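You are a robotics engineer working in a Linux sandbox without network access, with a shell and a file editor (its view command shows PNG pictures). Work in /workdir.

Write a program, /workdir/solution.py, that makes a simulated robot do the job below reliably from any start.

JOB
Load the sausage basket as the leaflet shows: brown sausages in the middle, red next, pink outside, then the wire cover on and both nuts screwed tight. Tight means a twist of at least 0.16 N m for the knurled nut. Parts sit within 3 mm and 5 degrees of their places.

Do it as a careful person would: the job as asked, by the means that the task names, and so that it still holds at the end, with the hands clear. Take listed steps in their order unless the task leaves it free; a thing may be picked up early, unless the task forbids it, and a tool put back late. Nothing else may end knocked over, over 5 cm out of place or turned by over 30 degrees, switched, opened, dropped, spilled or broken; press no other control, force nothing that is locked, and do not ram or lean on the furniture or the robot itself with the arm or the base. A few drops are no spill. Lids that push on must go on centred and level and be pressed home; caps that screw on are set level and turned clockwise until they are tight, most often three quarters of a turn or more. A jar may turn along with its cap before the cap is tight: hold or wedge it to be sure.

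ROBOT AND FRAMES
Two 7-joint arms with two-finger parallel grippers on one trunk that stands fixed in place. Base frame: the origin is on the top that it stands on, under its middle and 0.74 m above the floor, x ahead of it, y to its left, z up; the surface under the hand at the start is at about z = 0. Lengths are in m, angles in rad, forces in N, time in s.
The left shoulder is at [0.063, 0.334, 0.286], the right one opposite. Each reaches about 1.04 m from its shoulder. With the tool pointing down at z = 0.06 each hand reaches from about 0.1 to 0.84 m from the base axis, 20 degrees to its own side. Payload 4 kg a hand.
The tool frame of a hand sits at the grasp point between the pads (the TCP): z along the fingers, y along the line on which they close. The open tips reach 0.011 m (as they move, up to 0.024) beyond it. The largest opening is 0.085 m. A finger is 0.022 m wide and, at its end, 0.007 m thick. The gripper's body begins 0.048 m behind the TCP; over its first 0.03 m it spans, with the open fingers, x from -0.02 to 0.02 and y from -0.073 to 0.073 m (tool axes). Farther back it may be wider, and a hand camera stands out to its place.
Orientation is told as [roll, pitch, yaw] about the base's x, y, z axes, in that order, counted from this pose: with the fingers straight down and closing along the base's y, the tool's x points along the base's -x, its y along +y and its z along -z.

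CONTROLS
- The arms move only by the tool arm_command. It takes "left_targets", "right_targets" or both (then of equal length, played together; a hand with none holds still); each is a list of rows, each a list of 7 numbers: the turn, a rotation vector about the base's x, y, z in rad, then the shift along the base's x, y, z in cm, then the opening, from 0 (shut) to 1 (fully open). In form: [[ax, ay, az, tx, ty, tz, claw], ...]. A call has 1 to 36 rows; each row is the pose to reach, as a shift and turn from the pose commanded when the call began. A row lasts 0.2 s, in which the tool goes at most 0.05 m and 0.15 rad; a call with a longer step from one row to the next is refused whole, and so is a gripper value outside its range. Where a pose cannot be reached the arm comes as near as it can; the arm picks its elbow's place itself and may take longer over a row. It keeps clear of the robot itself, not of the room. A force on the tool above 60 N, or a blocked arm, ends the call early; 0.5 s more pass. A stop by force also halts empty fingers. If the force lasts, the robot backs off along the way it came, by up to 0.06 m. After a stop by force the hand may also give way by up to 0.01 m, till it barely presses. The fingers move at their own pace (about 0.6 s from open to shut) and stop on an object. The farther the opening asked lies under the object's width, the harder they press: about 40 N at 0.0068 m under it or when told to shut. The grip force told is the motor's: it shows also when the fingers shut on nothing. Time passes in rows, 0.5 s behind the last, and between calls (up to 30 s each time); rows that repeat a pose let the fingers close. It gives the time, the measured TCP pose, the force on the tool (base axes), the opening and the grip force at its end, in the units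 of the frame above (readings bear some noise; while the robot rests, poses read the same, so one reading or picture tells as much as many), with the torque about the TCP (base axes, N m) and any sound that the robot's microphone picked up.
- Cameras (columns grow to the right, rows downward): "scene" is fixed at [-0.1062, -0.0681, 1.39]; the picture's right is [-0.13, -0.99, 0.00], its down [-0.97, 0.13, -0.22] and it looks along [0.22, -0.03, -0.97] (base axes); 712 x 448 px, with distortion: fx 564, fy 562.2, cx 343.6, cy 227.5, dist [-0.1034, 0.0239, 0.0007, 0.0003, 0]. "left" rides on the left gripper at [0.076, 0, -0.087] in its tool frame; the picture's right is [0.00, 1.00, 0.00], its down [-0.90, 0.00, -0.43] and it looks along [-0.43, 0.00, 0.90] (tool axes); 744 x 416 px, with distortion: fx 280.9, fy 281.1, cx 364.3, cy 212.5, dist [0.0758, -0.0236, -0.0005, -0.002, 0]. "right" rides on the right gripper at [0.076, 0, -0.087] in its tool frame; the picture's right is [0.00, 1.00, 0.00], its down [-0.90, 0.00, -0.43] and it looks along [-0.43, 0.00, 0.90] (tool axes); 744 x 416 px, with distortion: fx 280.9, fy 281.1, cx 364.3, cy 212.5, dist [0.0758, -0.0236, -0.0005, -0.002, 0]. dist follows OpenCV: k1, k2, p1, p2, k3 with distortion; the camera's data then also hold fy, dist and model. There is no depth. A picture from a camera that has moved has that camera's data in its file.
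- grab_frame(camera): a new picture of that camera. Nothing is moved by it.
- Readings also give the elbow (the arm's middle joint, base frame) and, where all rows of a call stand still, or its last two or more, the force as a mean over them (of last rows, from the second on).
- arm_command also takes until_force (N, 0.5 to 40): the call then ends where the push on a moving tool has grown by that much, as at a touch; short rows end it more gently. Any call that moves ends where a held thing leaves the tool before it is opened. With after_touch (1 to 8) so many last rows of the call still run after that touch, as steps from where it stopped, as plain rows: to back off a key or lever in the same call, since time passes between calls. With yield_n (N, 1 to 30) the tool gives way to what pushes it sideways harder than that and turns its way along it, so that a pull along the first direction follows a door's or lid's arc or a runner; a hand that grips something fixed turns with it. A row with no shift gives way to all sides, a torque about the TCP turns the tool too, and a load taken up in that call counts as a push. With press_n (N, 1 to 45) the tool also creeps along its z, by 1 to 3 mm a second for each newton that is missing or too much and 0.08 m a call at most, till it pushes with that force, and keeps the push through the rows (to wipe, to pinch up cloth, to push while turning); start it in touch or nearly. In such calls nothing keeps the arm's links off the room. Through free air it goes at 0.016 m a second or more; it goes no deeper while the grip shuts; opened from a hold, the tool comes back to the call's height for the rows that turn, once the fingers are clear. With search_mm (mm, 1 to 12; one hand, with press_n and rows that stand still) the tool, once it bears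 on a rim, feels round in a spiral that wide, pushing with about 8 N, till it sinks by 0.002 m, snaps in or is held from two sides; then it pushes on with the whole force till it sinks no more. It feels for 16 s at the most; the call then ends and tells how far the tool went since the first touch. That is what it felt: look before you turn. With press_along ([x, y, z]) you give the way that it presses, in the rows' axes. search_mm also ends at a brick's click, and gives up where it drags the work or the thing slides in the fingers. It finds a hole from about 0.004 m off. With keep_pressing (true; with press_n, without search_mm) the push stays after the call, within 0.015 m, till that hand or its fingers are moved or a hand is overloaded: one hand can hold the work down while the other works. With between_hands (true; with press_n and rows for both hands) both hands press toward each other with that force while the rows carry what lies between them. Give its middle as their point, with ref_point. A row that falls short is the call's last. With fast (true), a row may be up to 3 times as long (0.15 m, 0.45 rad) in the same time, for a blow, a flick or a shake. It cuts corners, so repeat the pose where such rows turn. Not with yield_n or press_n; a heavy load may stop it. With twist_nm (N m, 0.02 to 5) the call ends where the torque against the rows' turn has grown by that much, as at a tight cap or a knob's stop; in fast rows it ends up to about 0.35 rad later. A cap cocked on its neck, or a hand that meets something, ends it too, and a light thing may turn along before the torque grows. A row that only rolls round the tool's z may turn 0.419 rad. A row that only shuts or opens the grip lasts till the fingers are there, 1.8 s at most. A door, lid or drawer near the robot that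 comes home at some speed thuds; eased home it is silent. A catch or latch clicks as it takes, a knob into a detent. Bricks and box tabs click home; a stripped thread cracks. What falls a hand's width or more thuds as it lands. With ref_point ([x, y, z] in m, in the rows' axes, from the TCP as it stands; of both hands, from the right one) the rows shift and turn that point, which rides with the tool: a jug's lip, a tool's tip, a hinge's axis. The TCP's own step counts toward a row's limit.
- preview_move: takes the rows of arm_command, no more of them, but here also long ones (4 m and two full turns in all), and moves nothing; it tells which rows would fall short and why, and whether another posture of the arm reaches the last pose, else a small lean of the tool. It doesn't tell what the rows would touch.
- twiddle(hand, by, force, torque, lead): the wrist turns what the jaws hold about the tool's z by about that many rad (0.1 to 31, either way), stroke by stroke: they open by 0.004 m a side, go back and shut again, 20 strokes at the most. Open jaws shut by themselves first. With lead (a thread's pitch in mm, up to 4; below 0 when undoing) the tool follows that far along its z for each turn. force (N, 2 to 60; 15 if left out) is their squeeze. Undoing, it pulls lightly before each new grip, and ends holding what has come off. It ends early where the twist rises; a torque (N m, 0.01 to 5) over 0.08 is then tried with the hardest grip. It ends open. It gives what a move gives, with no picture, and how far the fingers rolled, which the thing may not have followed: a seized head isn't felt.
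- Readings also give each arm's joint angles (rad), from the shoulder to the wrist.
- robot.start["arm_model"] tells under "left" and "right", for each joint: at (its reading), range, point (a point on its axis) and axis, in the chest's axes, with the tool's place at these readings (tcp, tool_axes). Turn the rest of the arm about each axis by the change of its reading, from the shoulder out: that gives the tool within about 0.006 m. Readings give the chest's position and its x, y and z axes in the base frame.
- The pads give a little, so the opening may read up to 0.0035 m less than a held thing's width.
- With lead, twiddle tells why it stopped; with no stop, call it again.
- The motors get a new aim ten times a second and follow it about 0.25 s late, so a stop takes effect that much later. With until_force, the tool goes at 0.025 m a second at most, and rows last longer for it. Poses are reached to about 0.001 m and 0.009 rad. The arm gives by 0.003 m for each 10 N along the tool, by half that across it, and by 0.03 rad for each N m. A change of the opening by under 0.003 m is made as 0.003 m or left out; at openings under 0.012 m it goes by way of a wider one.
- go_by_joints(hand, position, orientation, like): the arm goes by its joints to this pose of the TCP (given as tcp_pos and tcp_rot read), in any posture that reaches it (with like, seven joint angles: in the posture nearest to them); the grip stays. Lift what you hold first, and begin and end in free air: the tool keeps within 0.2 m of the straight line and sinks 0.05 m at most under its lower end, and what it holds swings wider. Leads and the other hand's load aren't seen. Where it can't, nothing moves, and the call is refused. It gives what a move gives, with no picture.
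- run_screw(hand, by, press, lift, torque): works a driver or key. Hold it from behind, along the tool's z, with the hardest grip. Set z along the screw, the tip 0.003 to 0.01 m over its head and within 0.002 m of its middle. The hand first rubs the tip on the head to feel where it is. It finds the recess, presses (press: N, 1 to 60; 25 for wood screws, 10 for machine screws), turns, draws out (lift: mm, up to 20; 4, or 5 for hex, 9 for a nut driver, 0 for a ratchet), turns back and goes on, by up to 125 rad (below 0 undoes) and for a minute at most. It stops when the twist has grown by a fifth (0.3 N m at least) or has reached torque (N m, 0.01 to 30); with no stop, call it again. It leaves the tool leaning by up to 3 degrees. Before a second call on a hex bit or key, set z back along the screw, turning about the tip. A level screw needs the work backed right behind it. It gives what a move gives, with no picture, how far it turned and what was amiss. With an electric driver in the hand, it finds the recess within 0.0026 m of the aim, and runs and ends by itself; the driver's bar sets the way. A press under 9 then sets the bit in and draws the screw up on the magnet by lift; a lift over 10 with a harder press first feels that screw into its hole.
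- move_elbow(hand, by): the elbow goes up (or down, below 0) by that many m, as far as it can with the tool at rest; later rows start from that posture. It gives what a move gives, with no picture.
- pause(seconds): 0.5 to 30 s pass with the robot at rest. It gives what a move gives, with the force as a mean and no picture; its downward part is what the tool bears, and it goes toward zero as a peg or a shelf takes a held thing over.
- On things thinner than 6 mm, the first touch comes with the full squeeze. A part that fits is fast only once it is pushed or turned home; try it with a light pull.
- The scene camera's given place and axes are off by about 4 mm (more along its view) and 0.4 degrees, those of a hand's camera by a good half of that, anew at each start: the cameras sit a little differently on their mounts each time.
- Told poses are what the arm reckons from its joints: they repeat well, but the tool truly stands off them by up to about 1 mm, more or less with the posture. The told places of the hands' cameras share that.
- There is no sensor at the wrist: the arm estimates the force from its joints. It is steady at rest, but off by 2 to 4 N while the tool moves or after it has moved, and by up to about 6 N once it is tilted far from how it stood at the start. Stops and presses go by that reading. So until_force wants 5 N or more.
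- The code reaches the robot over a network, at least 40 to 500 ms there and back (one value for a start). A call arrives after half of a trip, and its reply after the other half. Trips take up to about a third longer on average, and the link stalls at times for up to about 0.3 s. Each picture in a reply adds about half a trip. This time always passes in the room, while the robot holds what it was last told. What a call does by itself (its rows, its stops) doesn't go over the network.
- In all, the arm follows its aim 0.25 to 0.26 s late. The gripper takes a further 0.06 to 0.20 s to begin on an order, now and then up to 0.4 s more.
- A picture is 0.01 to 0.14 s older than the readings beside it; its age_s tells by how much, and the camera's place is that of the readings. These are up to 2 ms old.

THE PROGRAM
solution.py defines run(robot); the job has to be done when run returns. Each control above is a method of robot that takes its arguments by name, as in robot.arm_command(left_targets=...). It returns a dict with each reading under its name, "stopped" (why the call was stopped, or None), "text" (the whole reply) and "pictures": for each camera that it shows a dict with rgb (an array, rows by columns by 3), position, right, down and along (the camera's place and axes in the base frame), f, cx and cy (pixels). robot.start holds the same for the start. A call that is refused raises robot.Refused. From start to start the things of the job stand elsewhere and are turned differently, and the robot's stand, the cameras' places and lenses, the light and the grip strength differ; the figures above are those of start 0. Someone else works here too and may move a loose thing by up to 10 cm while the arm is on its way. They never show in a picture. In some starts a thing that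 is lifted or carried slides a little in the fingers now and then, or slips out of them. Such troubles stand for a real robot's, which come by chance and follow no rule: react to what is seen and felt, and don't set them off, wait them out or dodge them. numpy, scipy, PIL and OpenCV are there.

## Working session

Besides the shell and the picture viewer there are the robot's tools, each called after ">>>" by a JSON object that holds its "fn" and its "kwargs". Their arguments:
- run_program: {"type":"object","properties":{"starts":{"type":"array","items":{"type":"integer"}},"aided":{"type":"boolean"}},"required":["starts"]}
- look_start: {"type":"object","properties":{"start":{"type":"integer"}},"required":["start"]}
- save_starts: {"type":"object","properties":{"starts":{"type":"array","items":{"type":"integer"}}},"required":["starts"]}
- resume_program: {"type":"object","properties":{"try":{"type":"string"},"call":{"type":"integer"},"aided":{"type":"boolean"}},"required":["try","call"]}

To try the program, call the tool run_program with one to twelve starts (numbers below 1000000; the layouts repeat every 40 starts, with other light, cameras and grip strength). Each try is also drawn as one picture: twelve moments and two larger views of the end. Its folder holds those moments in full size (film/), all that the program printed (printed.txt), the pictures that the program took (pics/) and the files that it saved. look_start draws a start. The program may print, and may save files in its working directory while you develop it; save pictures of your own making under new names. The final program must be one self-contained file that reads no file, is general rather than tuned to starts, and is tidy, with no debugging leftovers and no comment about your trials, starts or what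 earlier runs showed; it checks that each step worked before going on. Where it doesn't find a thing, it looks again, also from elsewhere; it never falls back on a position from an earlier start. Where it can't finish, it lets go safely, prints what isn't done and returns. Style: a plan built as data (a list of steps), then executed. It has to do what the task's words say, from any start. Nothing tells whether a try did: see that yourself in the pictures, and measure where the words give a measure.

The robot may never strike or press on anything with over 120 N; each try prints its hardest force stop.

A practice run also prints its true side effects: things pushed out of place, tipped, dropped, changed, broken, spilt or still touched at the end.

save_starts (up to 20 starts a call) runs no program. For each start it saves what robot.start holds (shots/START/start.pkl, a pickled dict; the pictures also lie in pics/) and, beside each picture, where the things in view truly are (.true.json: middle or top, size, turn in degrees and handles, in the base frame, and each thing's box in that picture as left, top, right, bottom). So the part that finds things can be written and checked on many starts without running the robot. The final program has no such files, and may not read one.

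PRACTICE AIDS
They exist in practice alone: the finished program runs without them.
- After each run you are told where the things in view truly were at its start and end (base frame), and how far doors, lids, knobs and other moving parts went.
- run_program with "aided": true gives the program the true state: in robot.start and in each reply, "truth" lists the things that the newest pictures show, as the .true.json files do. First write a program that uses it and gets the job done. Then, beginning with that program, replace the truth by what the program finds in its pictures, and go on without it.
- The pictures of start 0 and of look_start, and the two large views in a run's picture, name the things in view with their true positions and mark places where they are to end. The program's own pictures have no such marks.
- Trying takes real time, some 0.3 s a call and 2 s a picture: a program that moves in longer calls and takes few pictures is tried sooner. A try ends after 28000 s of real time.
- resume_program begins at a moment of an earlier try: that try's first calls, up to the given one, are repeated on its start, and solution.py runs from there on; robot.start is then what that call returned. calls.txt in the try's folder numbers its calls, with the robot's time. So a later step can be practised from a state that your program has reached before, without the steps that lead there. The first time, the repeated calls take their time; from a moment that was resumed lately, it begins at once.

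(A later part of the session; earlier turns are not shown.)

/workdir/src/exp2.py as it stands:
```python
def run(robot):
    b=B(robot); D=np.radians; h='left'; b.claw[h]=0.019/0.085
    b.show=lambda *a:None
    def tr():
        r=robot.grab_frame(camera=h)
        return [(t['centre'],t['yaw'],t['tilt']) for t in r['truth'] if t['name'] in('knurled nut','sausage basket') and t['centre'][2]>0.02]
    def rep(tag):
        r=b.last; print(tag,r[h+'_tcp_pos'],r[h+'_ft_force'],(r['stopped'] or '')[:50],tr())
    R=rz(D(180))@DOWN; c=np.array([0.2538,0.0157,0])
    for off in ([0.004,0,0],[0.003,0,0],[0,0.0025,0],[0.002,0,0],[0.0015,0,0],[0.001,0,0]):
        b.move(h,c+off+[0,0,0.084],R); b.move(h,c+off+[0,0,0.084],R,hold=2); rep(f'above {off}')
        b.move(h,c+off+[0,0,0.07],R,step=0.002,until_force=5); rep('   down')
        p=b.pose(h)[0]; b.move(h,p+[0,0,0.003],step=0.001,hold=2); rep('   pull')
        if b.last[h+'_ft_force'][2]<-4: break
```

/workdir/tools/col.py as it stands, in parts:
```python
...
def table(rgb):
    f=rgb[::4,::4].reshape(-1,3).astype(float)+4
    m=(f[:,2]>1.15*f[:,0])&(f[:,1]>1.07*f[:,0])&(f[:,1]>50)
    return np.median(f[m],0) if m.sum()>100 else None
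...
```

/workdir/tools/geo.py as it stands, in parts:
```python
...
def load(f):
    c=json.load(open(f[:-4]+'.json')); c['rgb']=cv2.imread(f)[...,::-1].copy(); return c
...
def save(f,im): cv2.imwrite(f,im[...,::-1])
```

View /workdir/tmp/a.png

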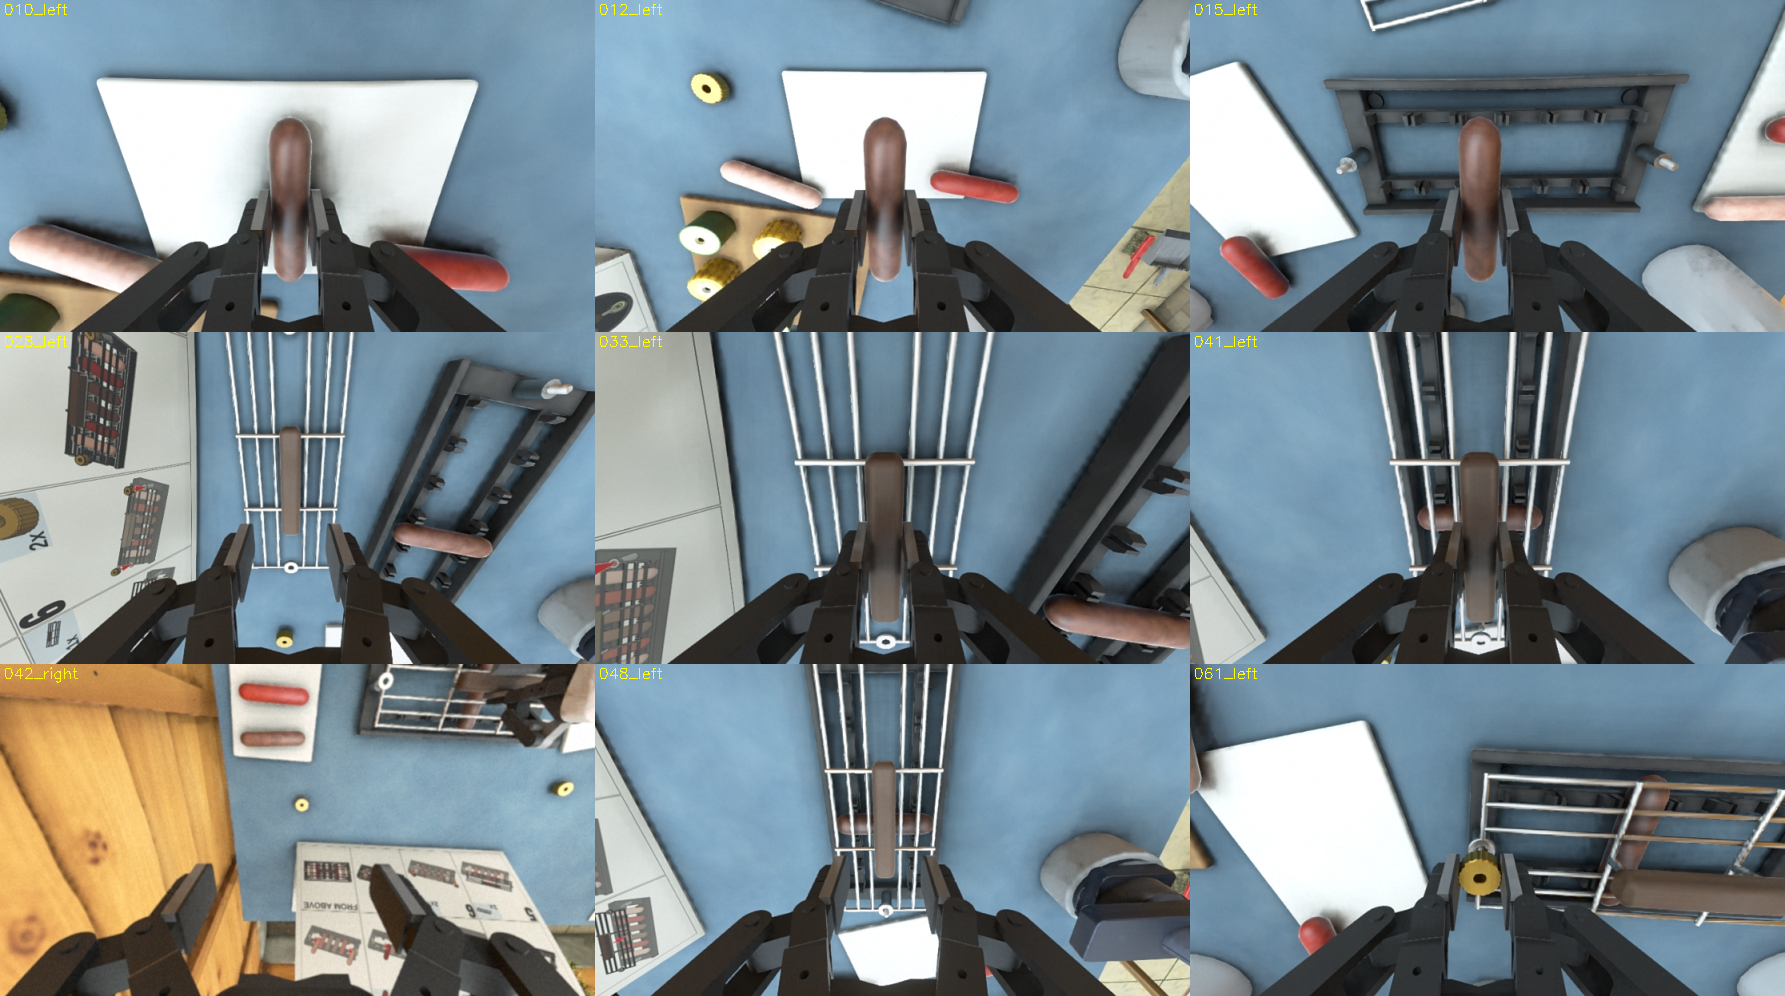

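View /workdir/runs/005_start0/film.png

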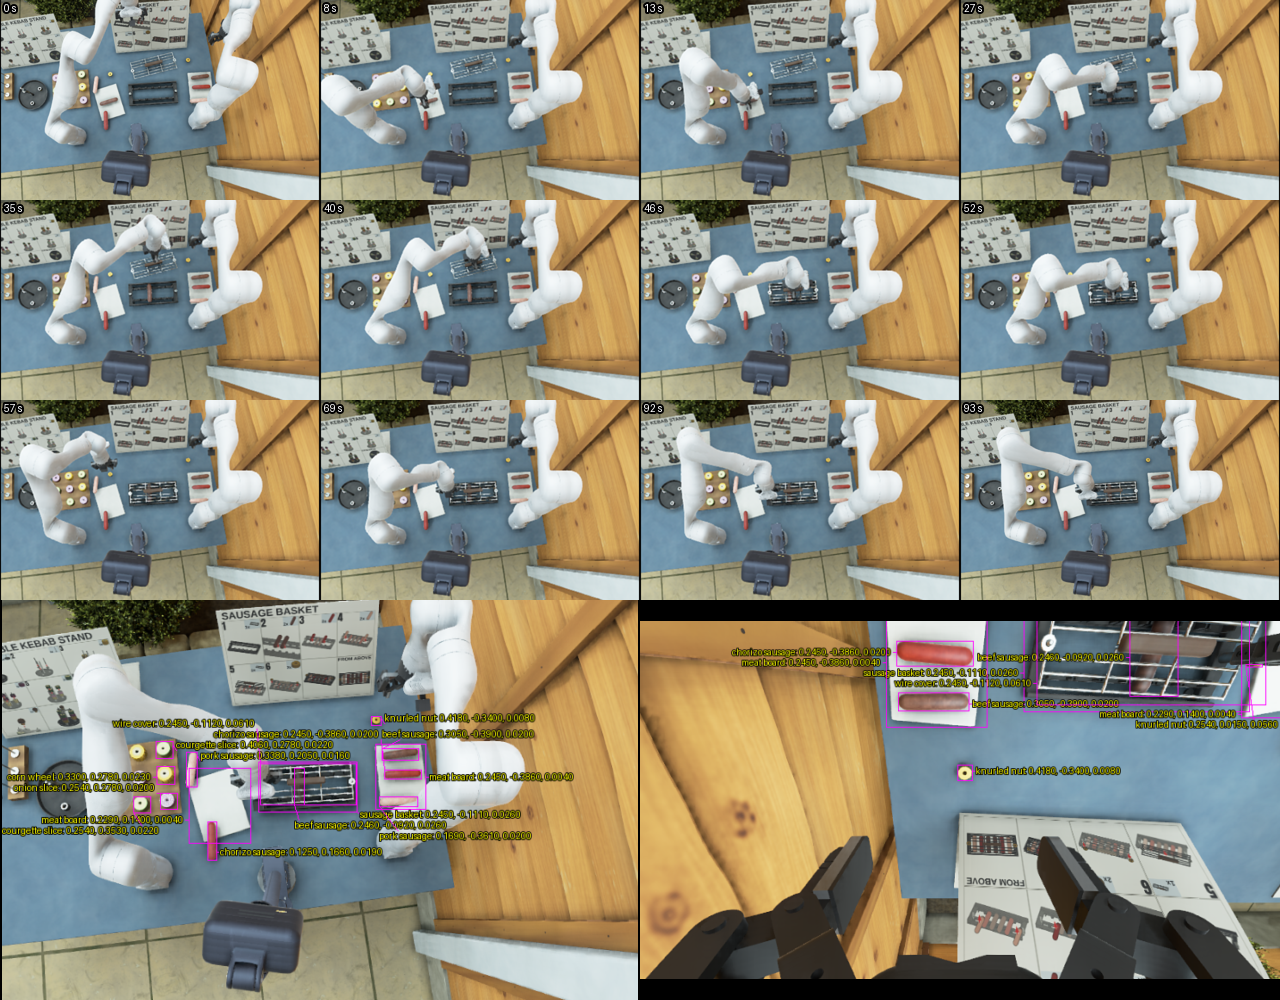

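```bash
cd /workdir; python - <<'E'
import sys; sys.path.insert(0,'tools'); sys.path.insert(0,'src')
from geo import *; from kin0 import *
import glob,re
ims=[]
for f in ['runs/004_start0/pics/028_scene.png']+[f'shots/{s}/pics/000_scene.png' for s in (4,13,25,29,9)]:
    c=load(f); im=cv2.resize(c['rgb'],None,fx=1,fy=1); ims.append(im)
save('tmp/a.png',np.vstack([np.hstack(ims[:2]),np.hstack(ims[2:4]),np.hstack(ims[4:])]))
E
```

```text
(no output)
```

View /workdir/tmp/a.png

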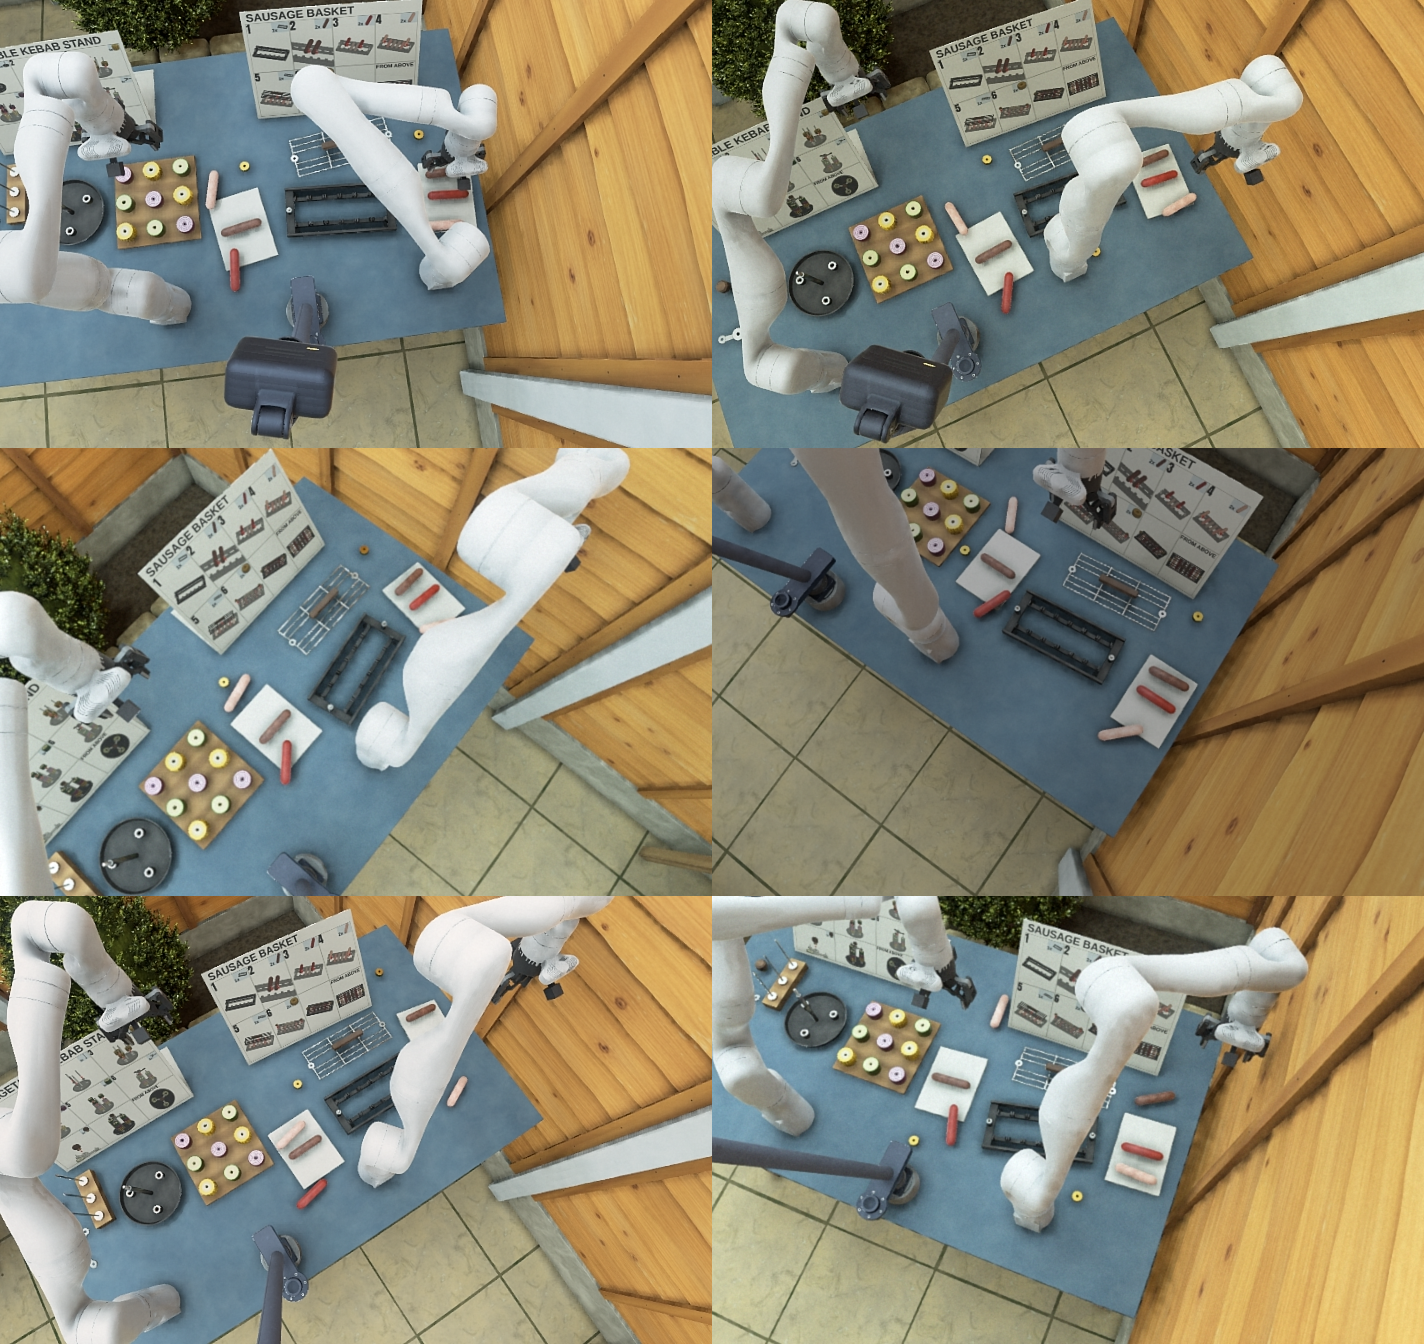

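```bash
mkdir -p /workdir/src/old && cd /workdir/src && mv exp1.py exp2.py exp_base.py old/ && cp kin0.py old/ && cat > a_head.py <<'E'
"""Load the sausage basket: brown, red and pink sausages, then the wire cover, then both nuts.

Lengths are in m and angles in rad. A pose is a 4 x 4 matrix in the base frame.
"""
import itertools
from dataclasses import dataclass, field

import cv2
import numpy as np
from scipy import ndimage
from scipy.spatial.transform import Rotation

HANDS = ("left", "right")
X, Y, Z = np.eye(3)
DOWN = np.diag([-1.0, 1.0, -1.0])
FULL_OPENING = 0.085

# The parts, in their own frames: x along their length, z up.
SAUSAGE_RADIUS, SAUSAGE_HALF = 0.0115, 0.0415
NUT_RADIUS, NUT_HEIGHT, NUT_LEAD = 0.0125, 0.016, 0.001
STUD_X, STUD_TOP, STUD_SHOULDER = 0.127, 0.052, 0.0395
SLOT_Z, HANDLE_Z, TIGHT_NUT_Z = 0.026, 0.035, 0.0515
SAUSAGES = ("brown", "red", "pink")


class Trouble(Exception):
    """A step did not work this time."""


# ---------------------------------------------------------------- geometry

def turn(axis, angle):
    """Rotation matrices about the coordinate axis 0, 1 or 2."""
    i, j = (axis + 1) % 3, (axis + 2) % 3
    m = np.zeros(np.shape(angle) + (3, 3))
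    m[..., axis, axis] = 1
    m[..., i, i] = m[..., j, j] = np.cos(angle)
    m[..., j, i] = np.sin(angle)
    m[..., i, j] = -m[..., j, i]
    return m


def pose(position=(0, 0, 0), axes=np.eye(3)):
    m = np.eye(4)
    m[:3, :3], m[:3, 3] = axes, position
    return m


def flat(x, y, z, yaw):
    return pose((x, y, z), turn(2, yaw))


def shifted(frame, by):
    return pose(frame[:3, 3] + by, frame[:3, :3])


def carry(frame, points):
    return np.asarray(points, float) @ frame[:3, :3].T + frame[:3, 3]


def inverse(frame):
    return pose(-frame[:3, 3] @ frame[:3, :3], frame[:3, :3].T)


def heading(frame):
    return np.arctan2(frame[1, 0], frame[0, 0])


def wrap(angle, period=2 * np.pi):
    return (angle + period / 2) % period - period / 2


def norm(vectors):
    return np.linalg.norm(vectors, axis=-1)


def unit(vectors):
    return vectors / (norm(vectors)[..., None] + 1e-12)


def box(frame, low, high, radius=0.0):
    """A solid: the box between two corners in a frame, swollen by a radius."""
    low, high = np.array(low, float), np.array(high, float)
    return carry(frame, (low + high) / 2), frame[:3, :3], (high - low) / 2, radius


def rod(start, end, radius):
    along = np.subtract(end, start)
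    axes = np.linalg.svd(along[None])[2].T
    return np.add(start, end) / 2, axes, X * norm(along) / 2, radius


def distance(points, solids):
    """From each point to the nearest of the solids; below zero inside one."""
    nearest = np.ones(points.shape[:-1])
    for centre, axes, half, radius in solids:
        over = np.abs((points - centre) @ axes) - half
        nearest = np.minimum(nearest, norm(np.maximum(over, 0)) + np.minimum(over.max(-1), 0) - radius)
    return nearest

E
cat > b_arm.py <<'E'

# ---------------------------------------------------------------- the robot's shape

def finger_reach(opening):
    """How far the finger tips stand out beyond the TCP."""
    return np.sqrt(0.057 ** 2 - (opening / 2 - 0.0063) ** 2) - 0.033


def hand_balls(opening):
    """The hand as balls (x, y, z, radius) in the tool frame."""
    tip, half = finger_reach(opening), opening / 2
    balls = [(0, 0, -0.072, 0.03), (0, 0, -0.11, 0.042), (0, 0, -0.16, 0.048), (0, 0, -0.21, 0.05),
             (0.08, 0, -0.095, 0.03), (0.05, 0.025, -0.165, 0.028), (0.05, -0.025, -0.165, 0.028)]
    for side in (1, -1):
        balls += [(0, side * (0.034 + 0.4 * half), -0.066, 0.024), (0, side * (half + 0.014), tip - 0.057, 0.018),
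                  (0, side * (half + 0.008), tip - 0.036, 0.012)]
        balls += [(x, side * (half + 0.0035), tip - z, 0.004) for x in (-0.007, 0.007) for z in (0.004, 0.016)]
    return np.array(balls)


class Arm:
    """Kinematics of one arm; all methods take many postures at once."""
    UPPER, FORE, HAND = 0.4208, 0.3143, 0.3095
    LOW = np.array([-3.054, -2.199, -3.054, 0.035, -3.054, -2.042, -3.054])
    HIGH = np.array([3.054, 2.199, 3.054, 2.531, 3.054, 2.042, 3.054])
    RADII = np.array([0.05, 0.05, 0.055, 0.07, 0.05, 0.045, 0.045, 0.062, 0.048])

    def __init__(self, hand):
        side = 1 if hand == "left" else -1
        self.shoulder = np.array([0.06, 0.33 * side, 0.2859])
        self.offsets = 0.0117 * side, -0.0128 * side
        self.signs = np.array([-side, 1, side, 1, side, 1, side])
        self.column = rod(self.shoulder * (1, 1, 0), self.shoulder, 0.05)

    def forward(self, joints):
        """Shoulder, elbow, wrist, TCP and the tool's axes."""
        t = np.moveaxis(joints * self.signs, -1, 0)
        first = turn(2, t[0]) @ turn(1, t[1])
        upper = first @ turn(2, t[2])
        fore = upper @ turn(1, t[3])
        tool = fore @ turn(2, t[4]) @ turn(1, t[5]) @ turn(2, t[6] + np.pi)
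        shoulder = self.shoulder + self.offsets[0] * first[..., 1]
        elbow = shoulder + self.UPPER * upper[..., 2] + self.offsets[1] * upper[..., 1]
        wrist = elbow + self.FORE * fore[..., 2]
        return shoulder, elbow, wrist, wrist + self.HAND * tool[..., 2], tool

    def tool(self, joints):
        return pose(*self.forward(joints)[3:])

    def stretch(self, tool):
        """From the shoulder to the wrist."""
        return carry(tool, -self.HAND * Z) - self.shoulder

    def solve(self, tool):
        """The postures that reach a pose, finely spaced along the first joint."""
        reach, side = self.stretch(tool), self.offsets[1]
        t0 = np.arctan2(reach[1], reach[0]) + np.linspace(-1.6, 1.6, 129)
        u = reach @ turn(2, t0) - self.offsets[0] * Y
        bend = (norm(u) ** 2 - side ** 2 - self.UPPER ** 2 - self.FORE ** 2) / (2 * self.UPPER * self.FORE)
        t3 = np.arccos(np.clip(bend, -1, 1))
        out, up = self.FORE * np.sin(t3), self.UPPER + self.FORE * bend
        swivel = u[:, 1] / np.hypot(out, side)
        real = (abs(bend) < 1) & (abs(swivel) < 1)
        t2 = np.arcsin(np.clip(swivel, -1, 1)) - np.arctan2(side, out)
        t1 = np.arctan2(u[:, 0], u[:, 2]) - np.arctan2(out * np.cos(t2) - side * np.sin(t2), up)
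        m = np.swapaxes(turn(2, t0) @ turn(1, t1) @ turn(2, t2) @ turn(1, t3), 1, 2) @ tool[:3, :3]
        t4, t5 = np.arctan2(m[:, 1, 2], m[:, 0, 2]), np.arccos(np.clip(m[:, 2, 2], -1, 1))
        t6 = np.arctan2(m[:, 2, 1], -m[:, 2, 0]) - np.pi
        joints = wrap(np.stack([t0, t1, t2, t3, t4, t5, t6], 1)[real]) * self.signs
        return joints[self.slack(joints) > 0.1]

    def slack(self, joints):
        return np.minimum(joints - self.LOW, self.HIGH - joints).min(-1)

    def balls(self, joints):
        """The middles of balls of RADII along the links, then the TCP and the tool's axes."""
        shoulder, elbow, wrist, tcp, axes = self.forward(joints)
        points = [shoulder + (elbow - shoulder) * f for f in (0.4, 0.6, 0.8, 1)]
        points += [elbow + (wrist - elbow) * f for f in (0.25, 0.5, 0.75, 1)] + [wrist + 0.055 * axes[..., 2]]
        return np.stack(points, -2), tcp, axes

    def solids(self, joints):
        shoulder, elbow, wrist, tcp, axes = self.forward(joints)
        tool = pose(tcp, axes)
        return [rod(shoulder, elbow, 0.065), rod(elbow, wrist, 0.06), rod(wrist, carry(tool, -0.1 * Z), 0.05),
                box(tool, (0, -0.045, -0.17), (0.07, 0.045, -0.07), 0.03),
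                box(tool, (0, -0.045, -0.07), (0, 0.045, 0.005), 0.022)]


ARMS = {hand: Arm(hand) for hand in HANDS}
TRUNK = [arm.column for arm in ARMS.values()] + [
    rod((0, 0, 0), (0, 0, 0.07), 0.052), rod((0.01, 0, 0.09), (-0.05, 0, 0.12), 0.04),
    rod((0, 0, 0.09), (-0.2, 0, 0.75), 0.035), rod((-0.15, 0.03, 0.83), (-0.15, -0.03, 0.83), 0.11)]
RESTS = {"left": np.array([-0.5, -0.35, 0, 1.45, 0, 1.7, 0]), "right": np.array([0, -0.6, -0.1, 1.55, 0, 1.8, 0])}


class Space:
    """The room that one arm has, given the tall things, the other arm and what the hand holds."""
    TRAVEL_HEIGHT = 0.085

    def __init__(self, hand, tall, other_joints, opening, load=()):
        self.arm, other = ARMS[hand], other_hand(hand)
        robot = TRUNK + ARMS[other].solids(other_joints)
        self.solids = tall + [(*solid[:3], solid[3] + 0.015) for solid in robot]
        self.balls = np.vstack([hand_balls(opening), *load])

    def hand_gap(self, tool, small=()):
        points = carry(tool, self.balls[:, :3])
        return (np.minimum(distance(points, self.solids + list(small)), points[:, 2]) - self.balls[:, 3]).min()

    def link_gap(self, joints):
        points, tcp, axes = self.arm.balls(joints)
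        gap = np.minimum(distance(points, self.solids), points[..., 2] - self.TRAVEL_HEIGHT) - Arm.RADII
        camera = tcp + axes @ (0.06, 0, -0.12)
        return np.minimum(gap.min(-1), norm(points[..., :4, :] - camera[..., None, :]).min(-1) - 0.13)

    def travel_gap(self, joints):
        """Clearance on the way, where the hand stays above the things on the table."""
        tcp, axes = self.arm.forward(joints)[3:]
        points = tcp[..., None, :] + self.balls[:, :3] @ np.swapaxes(axes, -1, -2)
        gap = np.minimum(distance(points, self.solids), points[..., 2] - self.TRAVEL_HEIGHT) - self.balls[:, 3]
        return np.minimum(gap.min(-1), self.link_gap(joints))

    def posture(self, tools, leap=0.7):
        """The easiest posture for the first pose from which the others follow: (strain, joints) or None."""
        if not all(0.25 < norm(self.arm.stretch(tool)) < 0.72 for tool in tools):
            return None
        for count, tool in enumerate(tools):
            joints = self.arm.solve(tool)
            gap = self.link_gap(joints)
            joints, gap = joints[gap > 0.012], gap[gap > 0.012]
            if not len(joints):
                return None
            strain = (20 * np.maximum(0.07 - gap, 0) + 2 * np.maximum(0.4 - self.arm.slack(joints), 0)
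                      + 2 * np.maximum(0.7 - joints[:, 3], 0) + 2 * np.maximum(0.5 - abs(joints[:, 5]), 0)
                      + 0.3 * joints[:, 2] ** 2)
            if count == 0:
                first, last, worst = joints, joints, strain
                continue
            steps = abs(last[:, None] - joints).max(-1)
            nearest = norm(last[:, None] - joints).argmin(1)
            worst = np.maximum(worst, strain[nearest]) + 99 * (steps[np.arange(len(last)), nearest] > leap)
            last = joints[nearest]
        return (worst.min(), first[worst.argmin()]) if worst.min() < 99 else None

    def route(self, start, goal, random):
        """Postures from start to goal with clear straight joint moves between them."""
        ends = self.travel_gap(np.array([start, goal]))

        def clear(a, b):
            way = np.linspace(a, b, int(abs(b - a).max() / 0.03) + 2)
            least = np.minimum(ends[0] - 0.002 + 0.03 * norm(way - start), ends[1] - 0.002 + 0.03 * norm(way - goal))
            return bool((self.travel_gap(way) > np.minimum(least, 0.02)).all())

        if clear(start, goal):
            return [goal]
        for spread in (0.15, 0.3, 0.5, 0.8):
            vias = start + (goal - start) * random.random((400, 1)) + random.normal(0, spread, (400, 7))
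            vias = vias[(self.arm.slack(vias) > 0.1) & (self.travel_gap(vias) > 0.035)]
            outs = [via for via in vias[np.argsort(norm(vias - start))][:40] if clear(start, via)]
            ins = [via for via in vias[np.argsort(norm(vias - goal))][:40] if clear(via, goal)]
            pairs = sorted(itertools.product(outs, ins),
                           key=lambda p: norm(p[0] - start) + norm(p[1] - p[0]) + norm(goal - p[1]))
            for out, into in pairs[:60]:
                if clear(out, into):
                    return [into, goal] if clear(start, into) else [out, goal] if clear(out, goal) else [out, into, goal]
        raise Trouble("no clear way for the arm")


def other_hand(hand):
    return HANDS[1 - HANDS.index(hand)]

E
cd /workdir; python - <<'E'
import sys,pickle,time; sys.path.insert(0,'src')
exec(open('src/a_head.py').read()+open('src/b_arm.py').read())
np.set_printoptions(precision=3,suppress=True,linewidth=200)
for h in HANDS:
    print(h,[a for a in ARMS[h].forward(RESTS[h])[:4]], ARMS[h].tool(RESTS[h])[:3,2])
Q=[]
for s in range(40):
    st=pickle.load(open(f'shots/{s}/start.pkl','rb'))
    print(s,np.array(st['left_joint angles']),np.array(st['right_joint angles']),st['left_tcp_pos'],st['right_tcp_pos'])
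    for h in HANDS:
        q=np.array(st[h+'_joint angles']); T=ARMS[h].tool(q); S=ARMS[h].solve(T)
        Q.append((norm(T[:3,3]-st[h+'_tcp_pos']),len(S),abs(S-q).max(1).min() if len(S) else 9))
print(np.array(Q).max(0))
E
```

```text
left [array([0.054, 0.34 , 0.286]), array([-0.066,  0.26 ,  0.681]), array([0.18 , 0.394, 0.824]), array([0.271, 0.444, 0.532])] [ 0.294  0.161 -0.942]
right [array([ 0.06 , -0.342,  0.286]), array([-0.179, -0.329,  0.632]), array([ 0.076, -0.298,  0.814]), array([ 0.194, -0.304,  0.529])] [ 0.383 -0.021 -0.924]
0 [ 0.688  0.806  0.066  0.595 -0.047  1.742  2.491] [ 0.005  0.073  0.419  1.77  -0.031  1.306 -2.719] [0.541, -0.0513, 0.3201] [0.373, -0.4535, 0.3132]
1 [ 0.586  0.77  -0.162  0.796  0.113  1.583  2.44 ] [ 0.014  0.183  0.599  1.812 -0.11   1.18  -2.524] [0.542, -0.035, 0.2834] [0.3803, -0.4985, 0.2689]
2 [ 0.387  0.236 -0.377  1.559  0.089  1.363  2.37 ] [-0.103  0.234 -0.567  1.676  0.131  1.272  2.649] [0.3673, 0.0798, 0.3216] [0.4147, -0.1988, 0.2942]
3 [ 0.464  0.686 -0.264  0.838  0.166  1.637  2.482] [-2.314 -0.7   -1.237  1.915 -0.656  1.511 -1.927] [0.5428, 0.0189, 0.3244] [0.3542, -0.4123, 0.2716]
4 [ 0.672  0.766  0.059  0.771 -0.042  1.604  2.513] [-1.436  0.086  0.145  1.676 -0.014  1.375 -1.555] [0.5418, -0.0385, 0.2896] [0.0623, -0.6776, 0.3359]
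5 [ 0.422  0.195 -0.29   1.557  0.058  1.4    2.424] [ 0.757  0.506  1.349  1.573 -0.496  1.463 -2.524] [0.3642, 0.094, 0.3355] [0.4766, -0.3703, 0.3045]
6 [-0.04   0.347 -0.688  1.527  0.223  1.347  2.471] [-0.497  0.29  -1.065  1.63   0.257  1.372  2.541] [0.436, 0.1469, 0.3047] [0.408, -0.2123, 0.3213]
7 [ 0.675  0.332 -0.112  1.552  0.038  1.262  2.347] [ 0.672  0.476  1.145  1.566 -0.438  1.386 -2.63 ] [0.3749, 0.0308, 0.2789] [0.4917, -0.3598, 0.2868]
8 [ 0.819  0.442 -0.054  1.41   0.024  1.29   2.265] [ 0.274  0.3    0.909  1.506 -0.237  1.449 -2.498] [0.3753, -0.0339, 0.2699] [0.4407, -0.4842, 0.3374]
9 [ 0.632  0.401 -0.264  1.468  0.106  1.285  2.236] [-0.307  0.504  0.473  1.353 -0.229  1.337 -2.356] [0.3762, -0.0033, 0.2764] [0.4755, -0.6093, 0.2688]
10 [ 0.449  0.208 -0.276  1.543  0.056  1.396  2.412] [ 0.609  0.565  1.162  1.58  -0.531  1.349 -2.524] [0.3659, 0.0862, 0.3348] [0.5076, -0.3773, 0.2559]
11 [ 0.703  0.813  0.066  0.677 -0.049  1.651  2.478] [ 0.161  0.209  0.672  1.731 -0.138  1.248 -2.594] [0.5397, -0.0621, 0.2902] [0.4097, -0.4711, 0.2869]
12 [ 0.056  0.414 -0.616  1.606  0.251  1.201  2.419] [ 0.553  0.461  1.096  1.37  -0.405  1.55  -2.637] [0.442, 0.1277, 0.2513] [0.5058, -0.3832, 0.342]
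13 [ 0.878  0.654  0.173  0.815 -0.105  1.679  2.389] [-1.477  0.443  0.124  1.496 -0.058  1.206 -1.531] [0.4523, -0.0824, 0.3422] [0.0671, -0.8045, 0.2437]
14 [-0.009  0.37  -0.634  1.63   0.23   1.216  2.468] [ 0.705  0.578  1.168  1.504 -0.534  1.412 -2.653] [0.4353, 0.1484, 0.2627] [0.5213, -0.3257, 0.2731]
15 [ 0.569  0.744 -0.152  0.785  0.099  1.618  2.47 ] [-0.576  0.105  0.768  1.681 -0.073  1.388 -1.785] [0.5428, -0.0205, 0.3019] [0.1688, -0.6626, 0.3358]
16 [ 0.019  0.407 -0.667  1.58   0.262  1.244  2.412] [-0.602  0.346 -0.986  1.456  0.288  1.491  2.763] [0.4411, 0.1295, 0.2652] [0.4581, -0.2927, 0.3511]
17 [ 0.501  0.415 -0.426  1.529  0.178  1.236  2.189] [ 0.681  0.543  1.173  1.607 -0.511  1.337 -2.58 ] [0.3762, 0.0086, 0.26] [0.4999, -0.3551, 0.2577]
18 [ 0.138  0.384 -0.559  1.424  0.204  1.393  2.442] [-0.557  0.347 -0.946  1.44   0.278  1.492  2.759] [0.4462, 0.1107, 0.3129] [0.4628, -0.2867, 0.3517]
19 [ 0.852  0.642  0.138  0.805 -0.084  1.698  2.391] [-0.48   0.424  0.346  1.358 -0.141  1.384 -2.32 ] [0.4537, -0.0746, 0.3525] [0.4269, -0.6378, 0.2996]
20 [ 0.253  0.442 -0.459  1.478  0.201  1.269  2.407] [-0.559  0.372 -0.873  1.686  0.3    1.225  2.759] [0.4521, 0.0851, 0.2653] [0.454, -0.2988, 0.2655]
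21 [ 0.447  0.661 -0.243  0.949  0.148  1.545  2.499] [-2.281 -0.745 -1.208  1.761 -0.691  1.669 -2.035] [0.5422, 0.0302, 0.3021] [0.3866, -0.3819, 0.3079]
22 [-0.089  0.232 -0.597  1.515  0.131  1.433  2.63 ] [-0.08   0.244 -0.567  1.641  0.136  1.295  2.63 ] [0.4208, 0.1854, 0.3446] [0.4183, -0.1908, 0.3009]
23 [ 0.916  0.415  0.089  1.21  -0.037  1.517  2.311] [-0.25   0.482  0.476  1.442 -0.223  1.271 -2.396] [0.3742, -0.0387, 0.3445] [0.4745, -0.584, 0.2543]
24 [ 0.215  0.62  -0.504  1.152  0.286  1.44   2.466] [-2.311 -0.754 -1.302  1.93  -0.724  1.487 -1.963] [0.5362, 0.0847, 0.281] [0.3745, -0.3934, 0.2474]
25 [ 0.873  0.648  0.173  0.822 -0.105  1.679  2.396] [-0.023  0.126  0.56   1.698 -0.07   1.335 -2.545] [0.453, -0.0787, 0.3443] [0.3737, -0.5032, 0.32]
26 [ 0.007  0.4   -0.656  1.613  0.255  1.218  2.428] [-0.469  0.384 -0.88   1.525  0.3    1.372  2.709] [0.4389, 0.1368, 0.2584] [0.4711, -0.2715, 0.3082]
27 [ 0.675  0.785  0.063  0.635 -0.044  1.721  2.505] [ 0.017  0.284  0.644  1.67  -0.18   1.246 -2.477] [0.5417, -0.0424, 0.3205] [0.4206, -0.5127, 0.2781]
28 [ 0.304  0.391 -0.387  1.309  0.145  1.47   2.461] [-0.471  0.358 -0.799  1.62   0.265  1.278  2.768] [0.4513, 0.0859, 0.335] [0.4623, -0.2857, 0.2829]
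29 [ 0.602  0.792 -0.162  0.578  0.117  1.777  2.45 ] [-0.901  0.433  0.564  1.365 -0.229  1.408 -1.684] [0.5423, -0.036, 0.3374] [0.2074, -0.7823, 0.3049]
30 [ 0.895  0.67   0.164  1.012 -0.101  1.466  2.386] [-0.365  0.41   0.445  1.4   -0.176  1.372 -2.33 ] [0.4511, -0.0903, 0.272] [0.4337, -0.6149, 0.2976]
31 [ 0.115  0.386 -0.522  1.592  0.201  1.216  2.466] [-0.101  0.131 -0.436  1.679  0.056  1.344  2.798] [0.4419, 0.1282, 0.2602] [0.3975, -0.2318, 0.3235]
32 [ 0.178  0.412 -0.541  1.431  0.209  1.356  2.416] [-0.471  0.387 -0.906  1.475  0.305  1.428  2.698] [0.4493, 0.0975, 0.2977] [0.4728, -0.2681, 0.3247]
33 [ 0.281  0.588 -0.41   0.949  0.22   1.642  2.534] [ 0.654  0.515  1.075  1.484 -0.454  1.412 -2.705] [0.5361, 0.0856, 0.3516] [0.5169, -0.3336, 0.2873]
34 [ 0.     0.337 -0.649  1.473  0.204  1.4    2.485] [ 0.719  0.567  1.178  1.595 -0.534  1.342 -2.615] [0.4368, 0.1424, 0.3225] [0.5062, -0.3347, 0.2536]
35 [ 0.62   0.745 -0.03   0.764  0.021  1.632  2.501] [-1.237  0.086  0.337  1.66  -0.03   1.401 -1.564] [0.5432, -0.0243, 0.3049] [0.0714, -0.678, 0.3421]
36 [ 0.799  0.351 -0.016  1.295  0.007  1.489  2.33 ] [ 0.147  0.353  0.747  1.71  -0.257  1.18  -2.473] [0.3768, -0.0039, 0.3475] [0.4405, -0.49, 0.2482]
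37 [ 0.913  0.478 -0.002  1.108  0.     1.555  2.227] [ 0.134  0.374  0.761  1.689 -0.276  1.192 -2.445] [0.369, -0.0731, 0.345] [0.4439, -0.497, 0.2476]
38 [ 0.098  0.407 -0.599  1.518  0.234  1.29   2.419] [-0.438  0.318 -1.031  1.653  0.278  1.33   2.503] [0.4451, 0.1157, 0.2783] [0.4125, -0.2035, 0.3048]
39 [ 0.826  0.445 -0.051  1.41   0.023  1.288  2.265] [ 0.058  0.209  0.642  1.705 -0.131  1.271 -2.529] [0.3745, -0.0355, 0.2684] [0.4004, -0.4989, 0.2931]
[ 0.001 91.     2.423]
```

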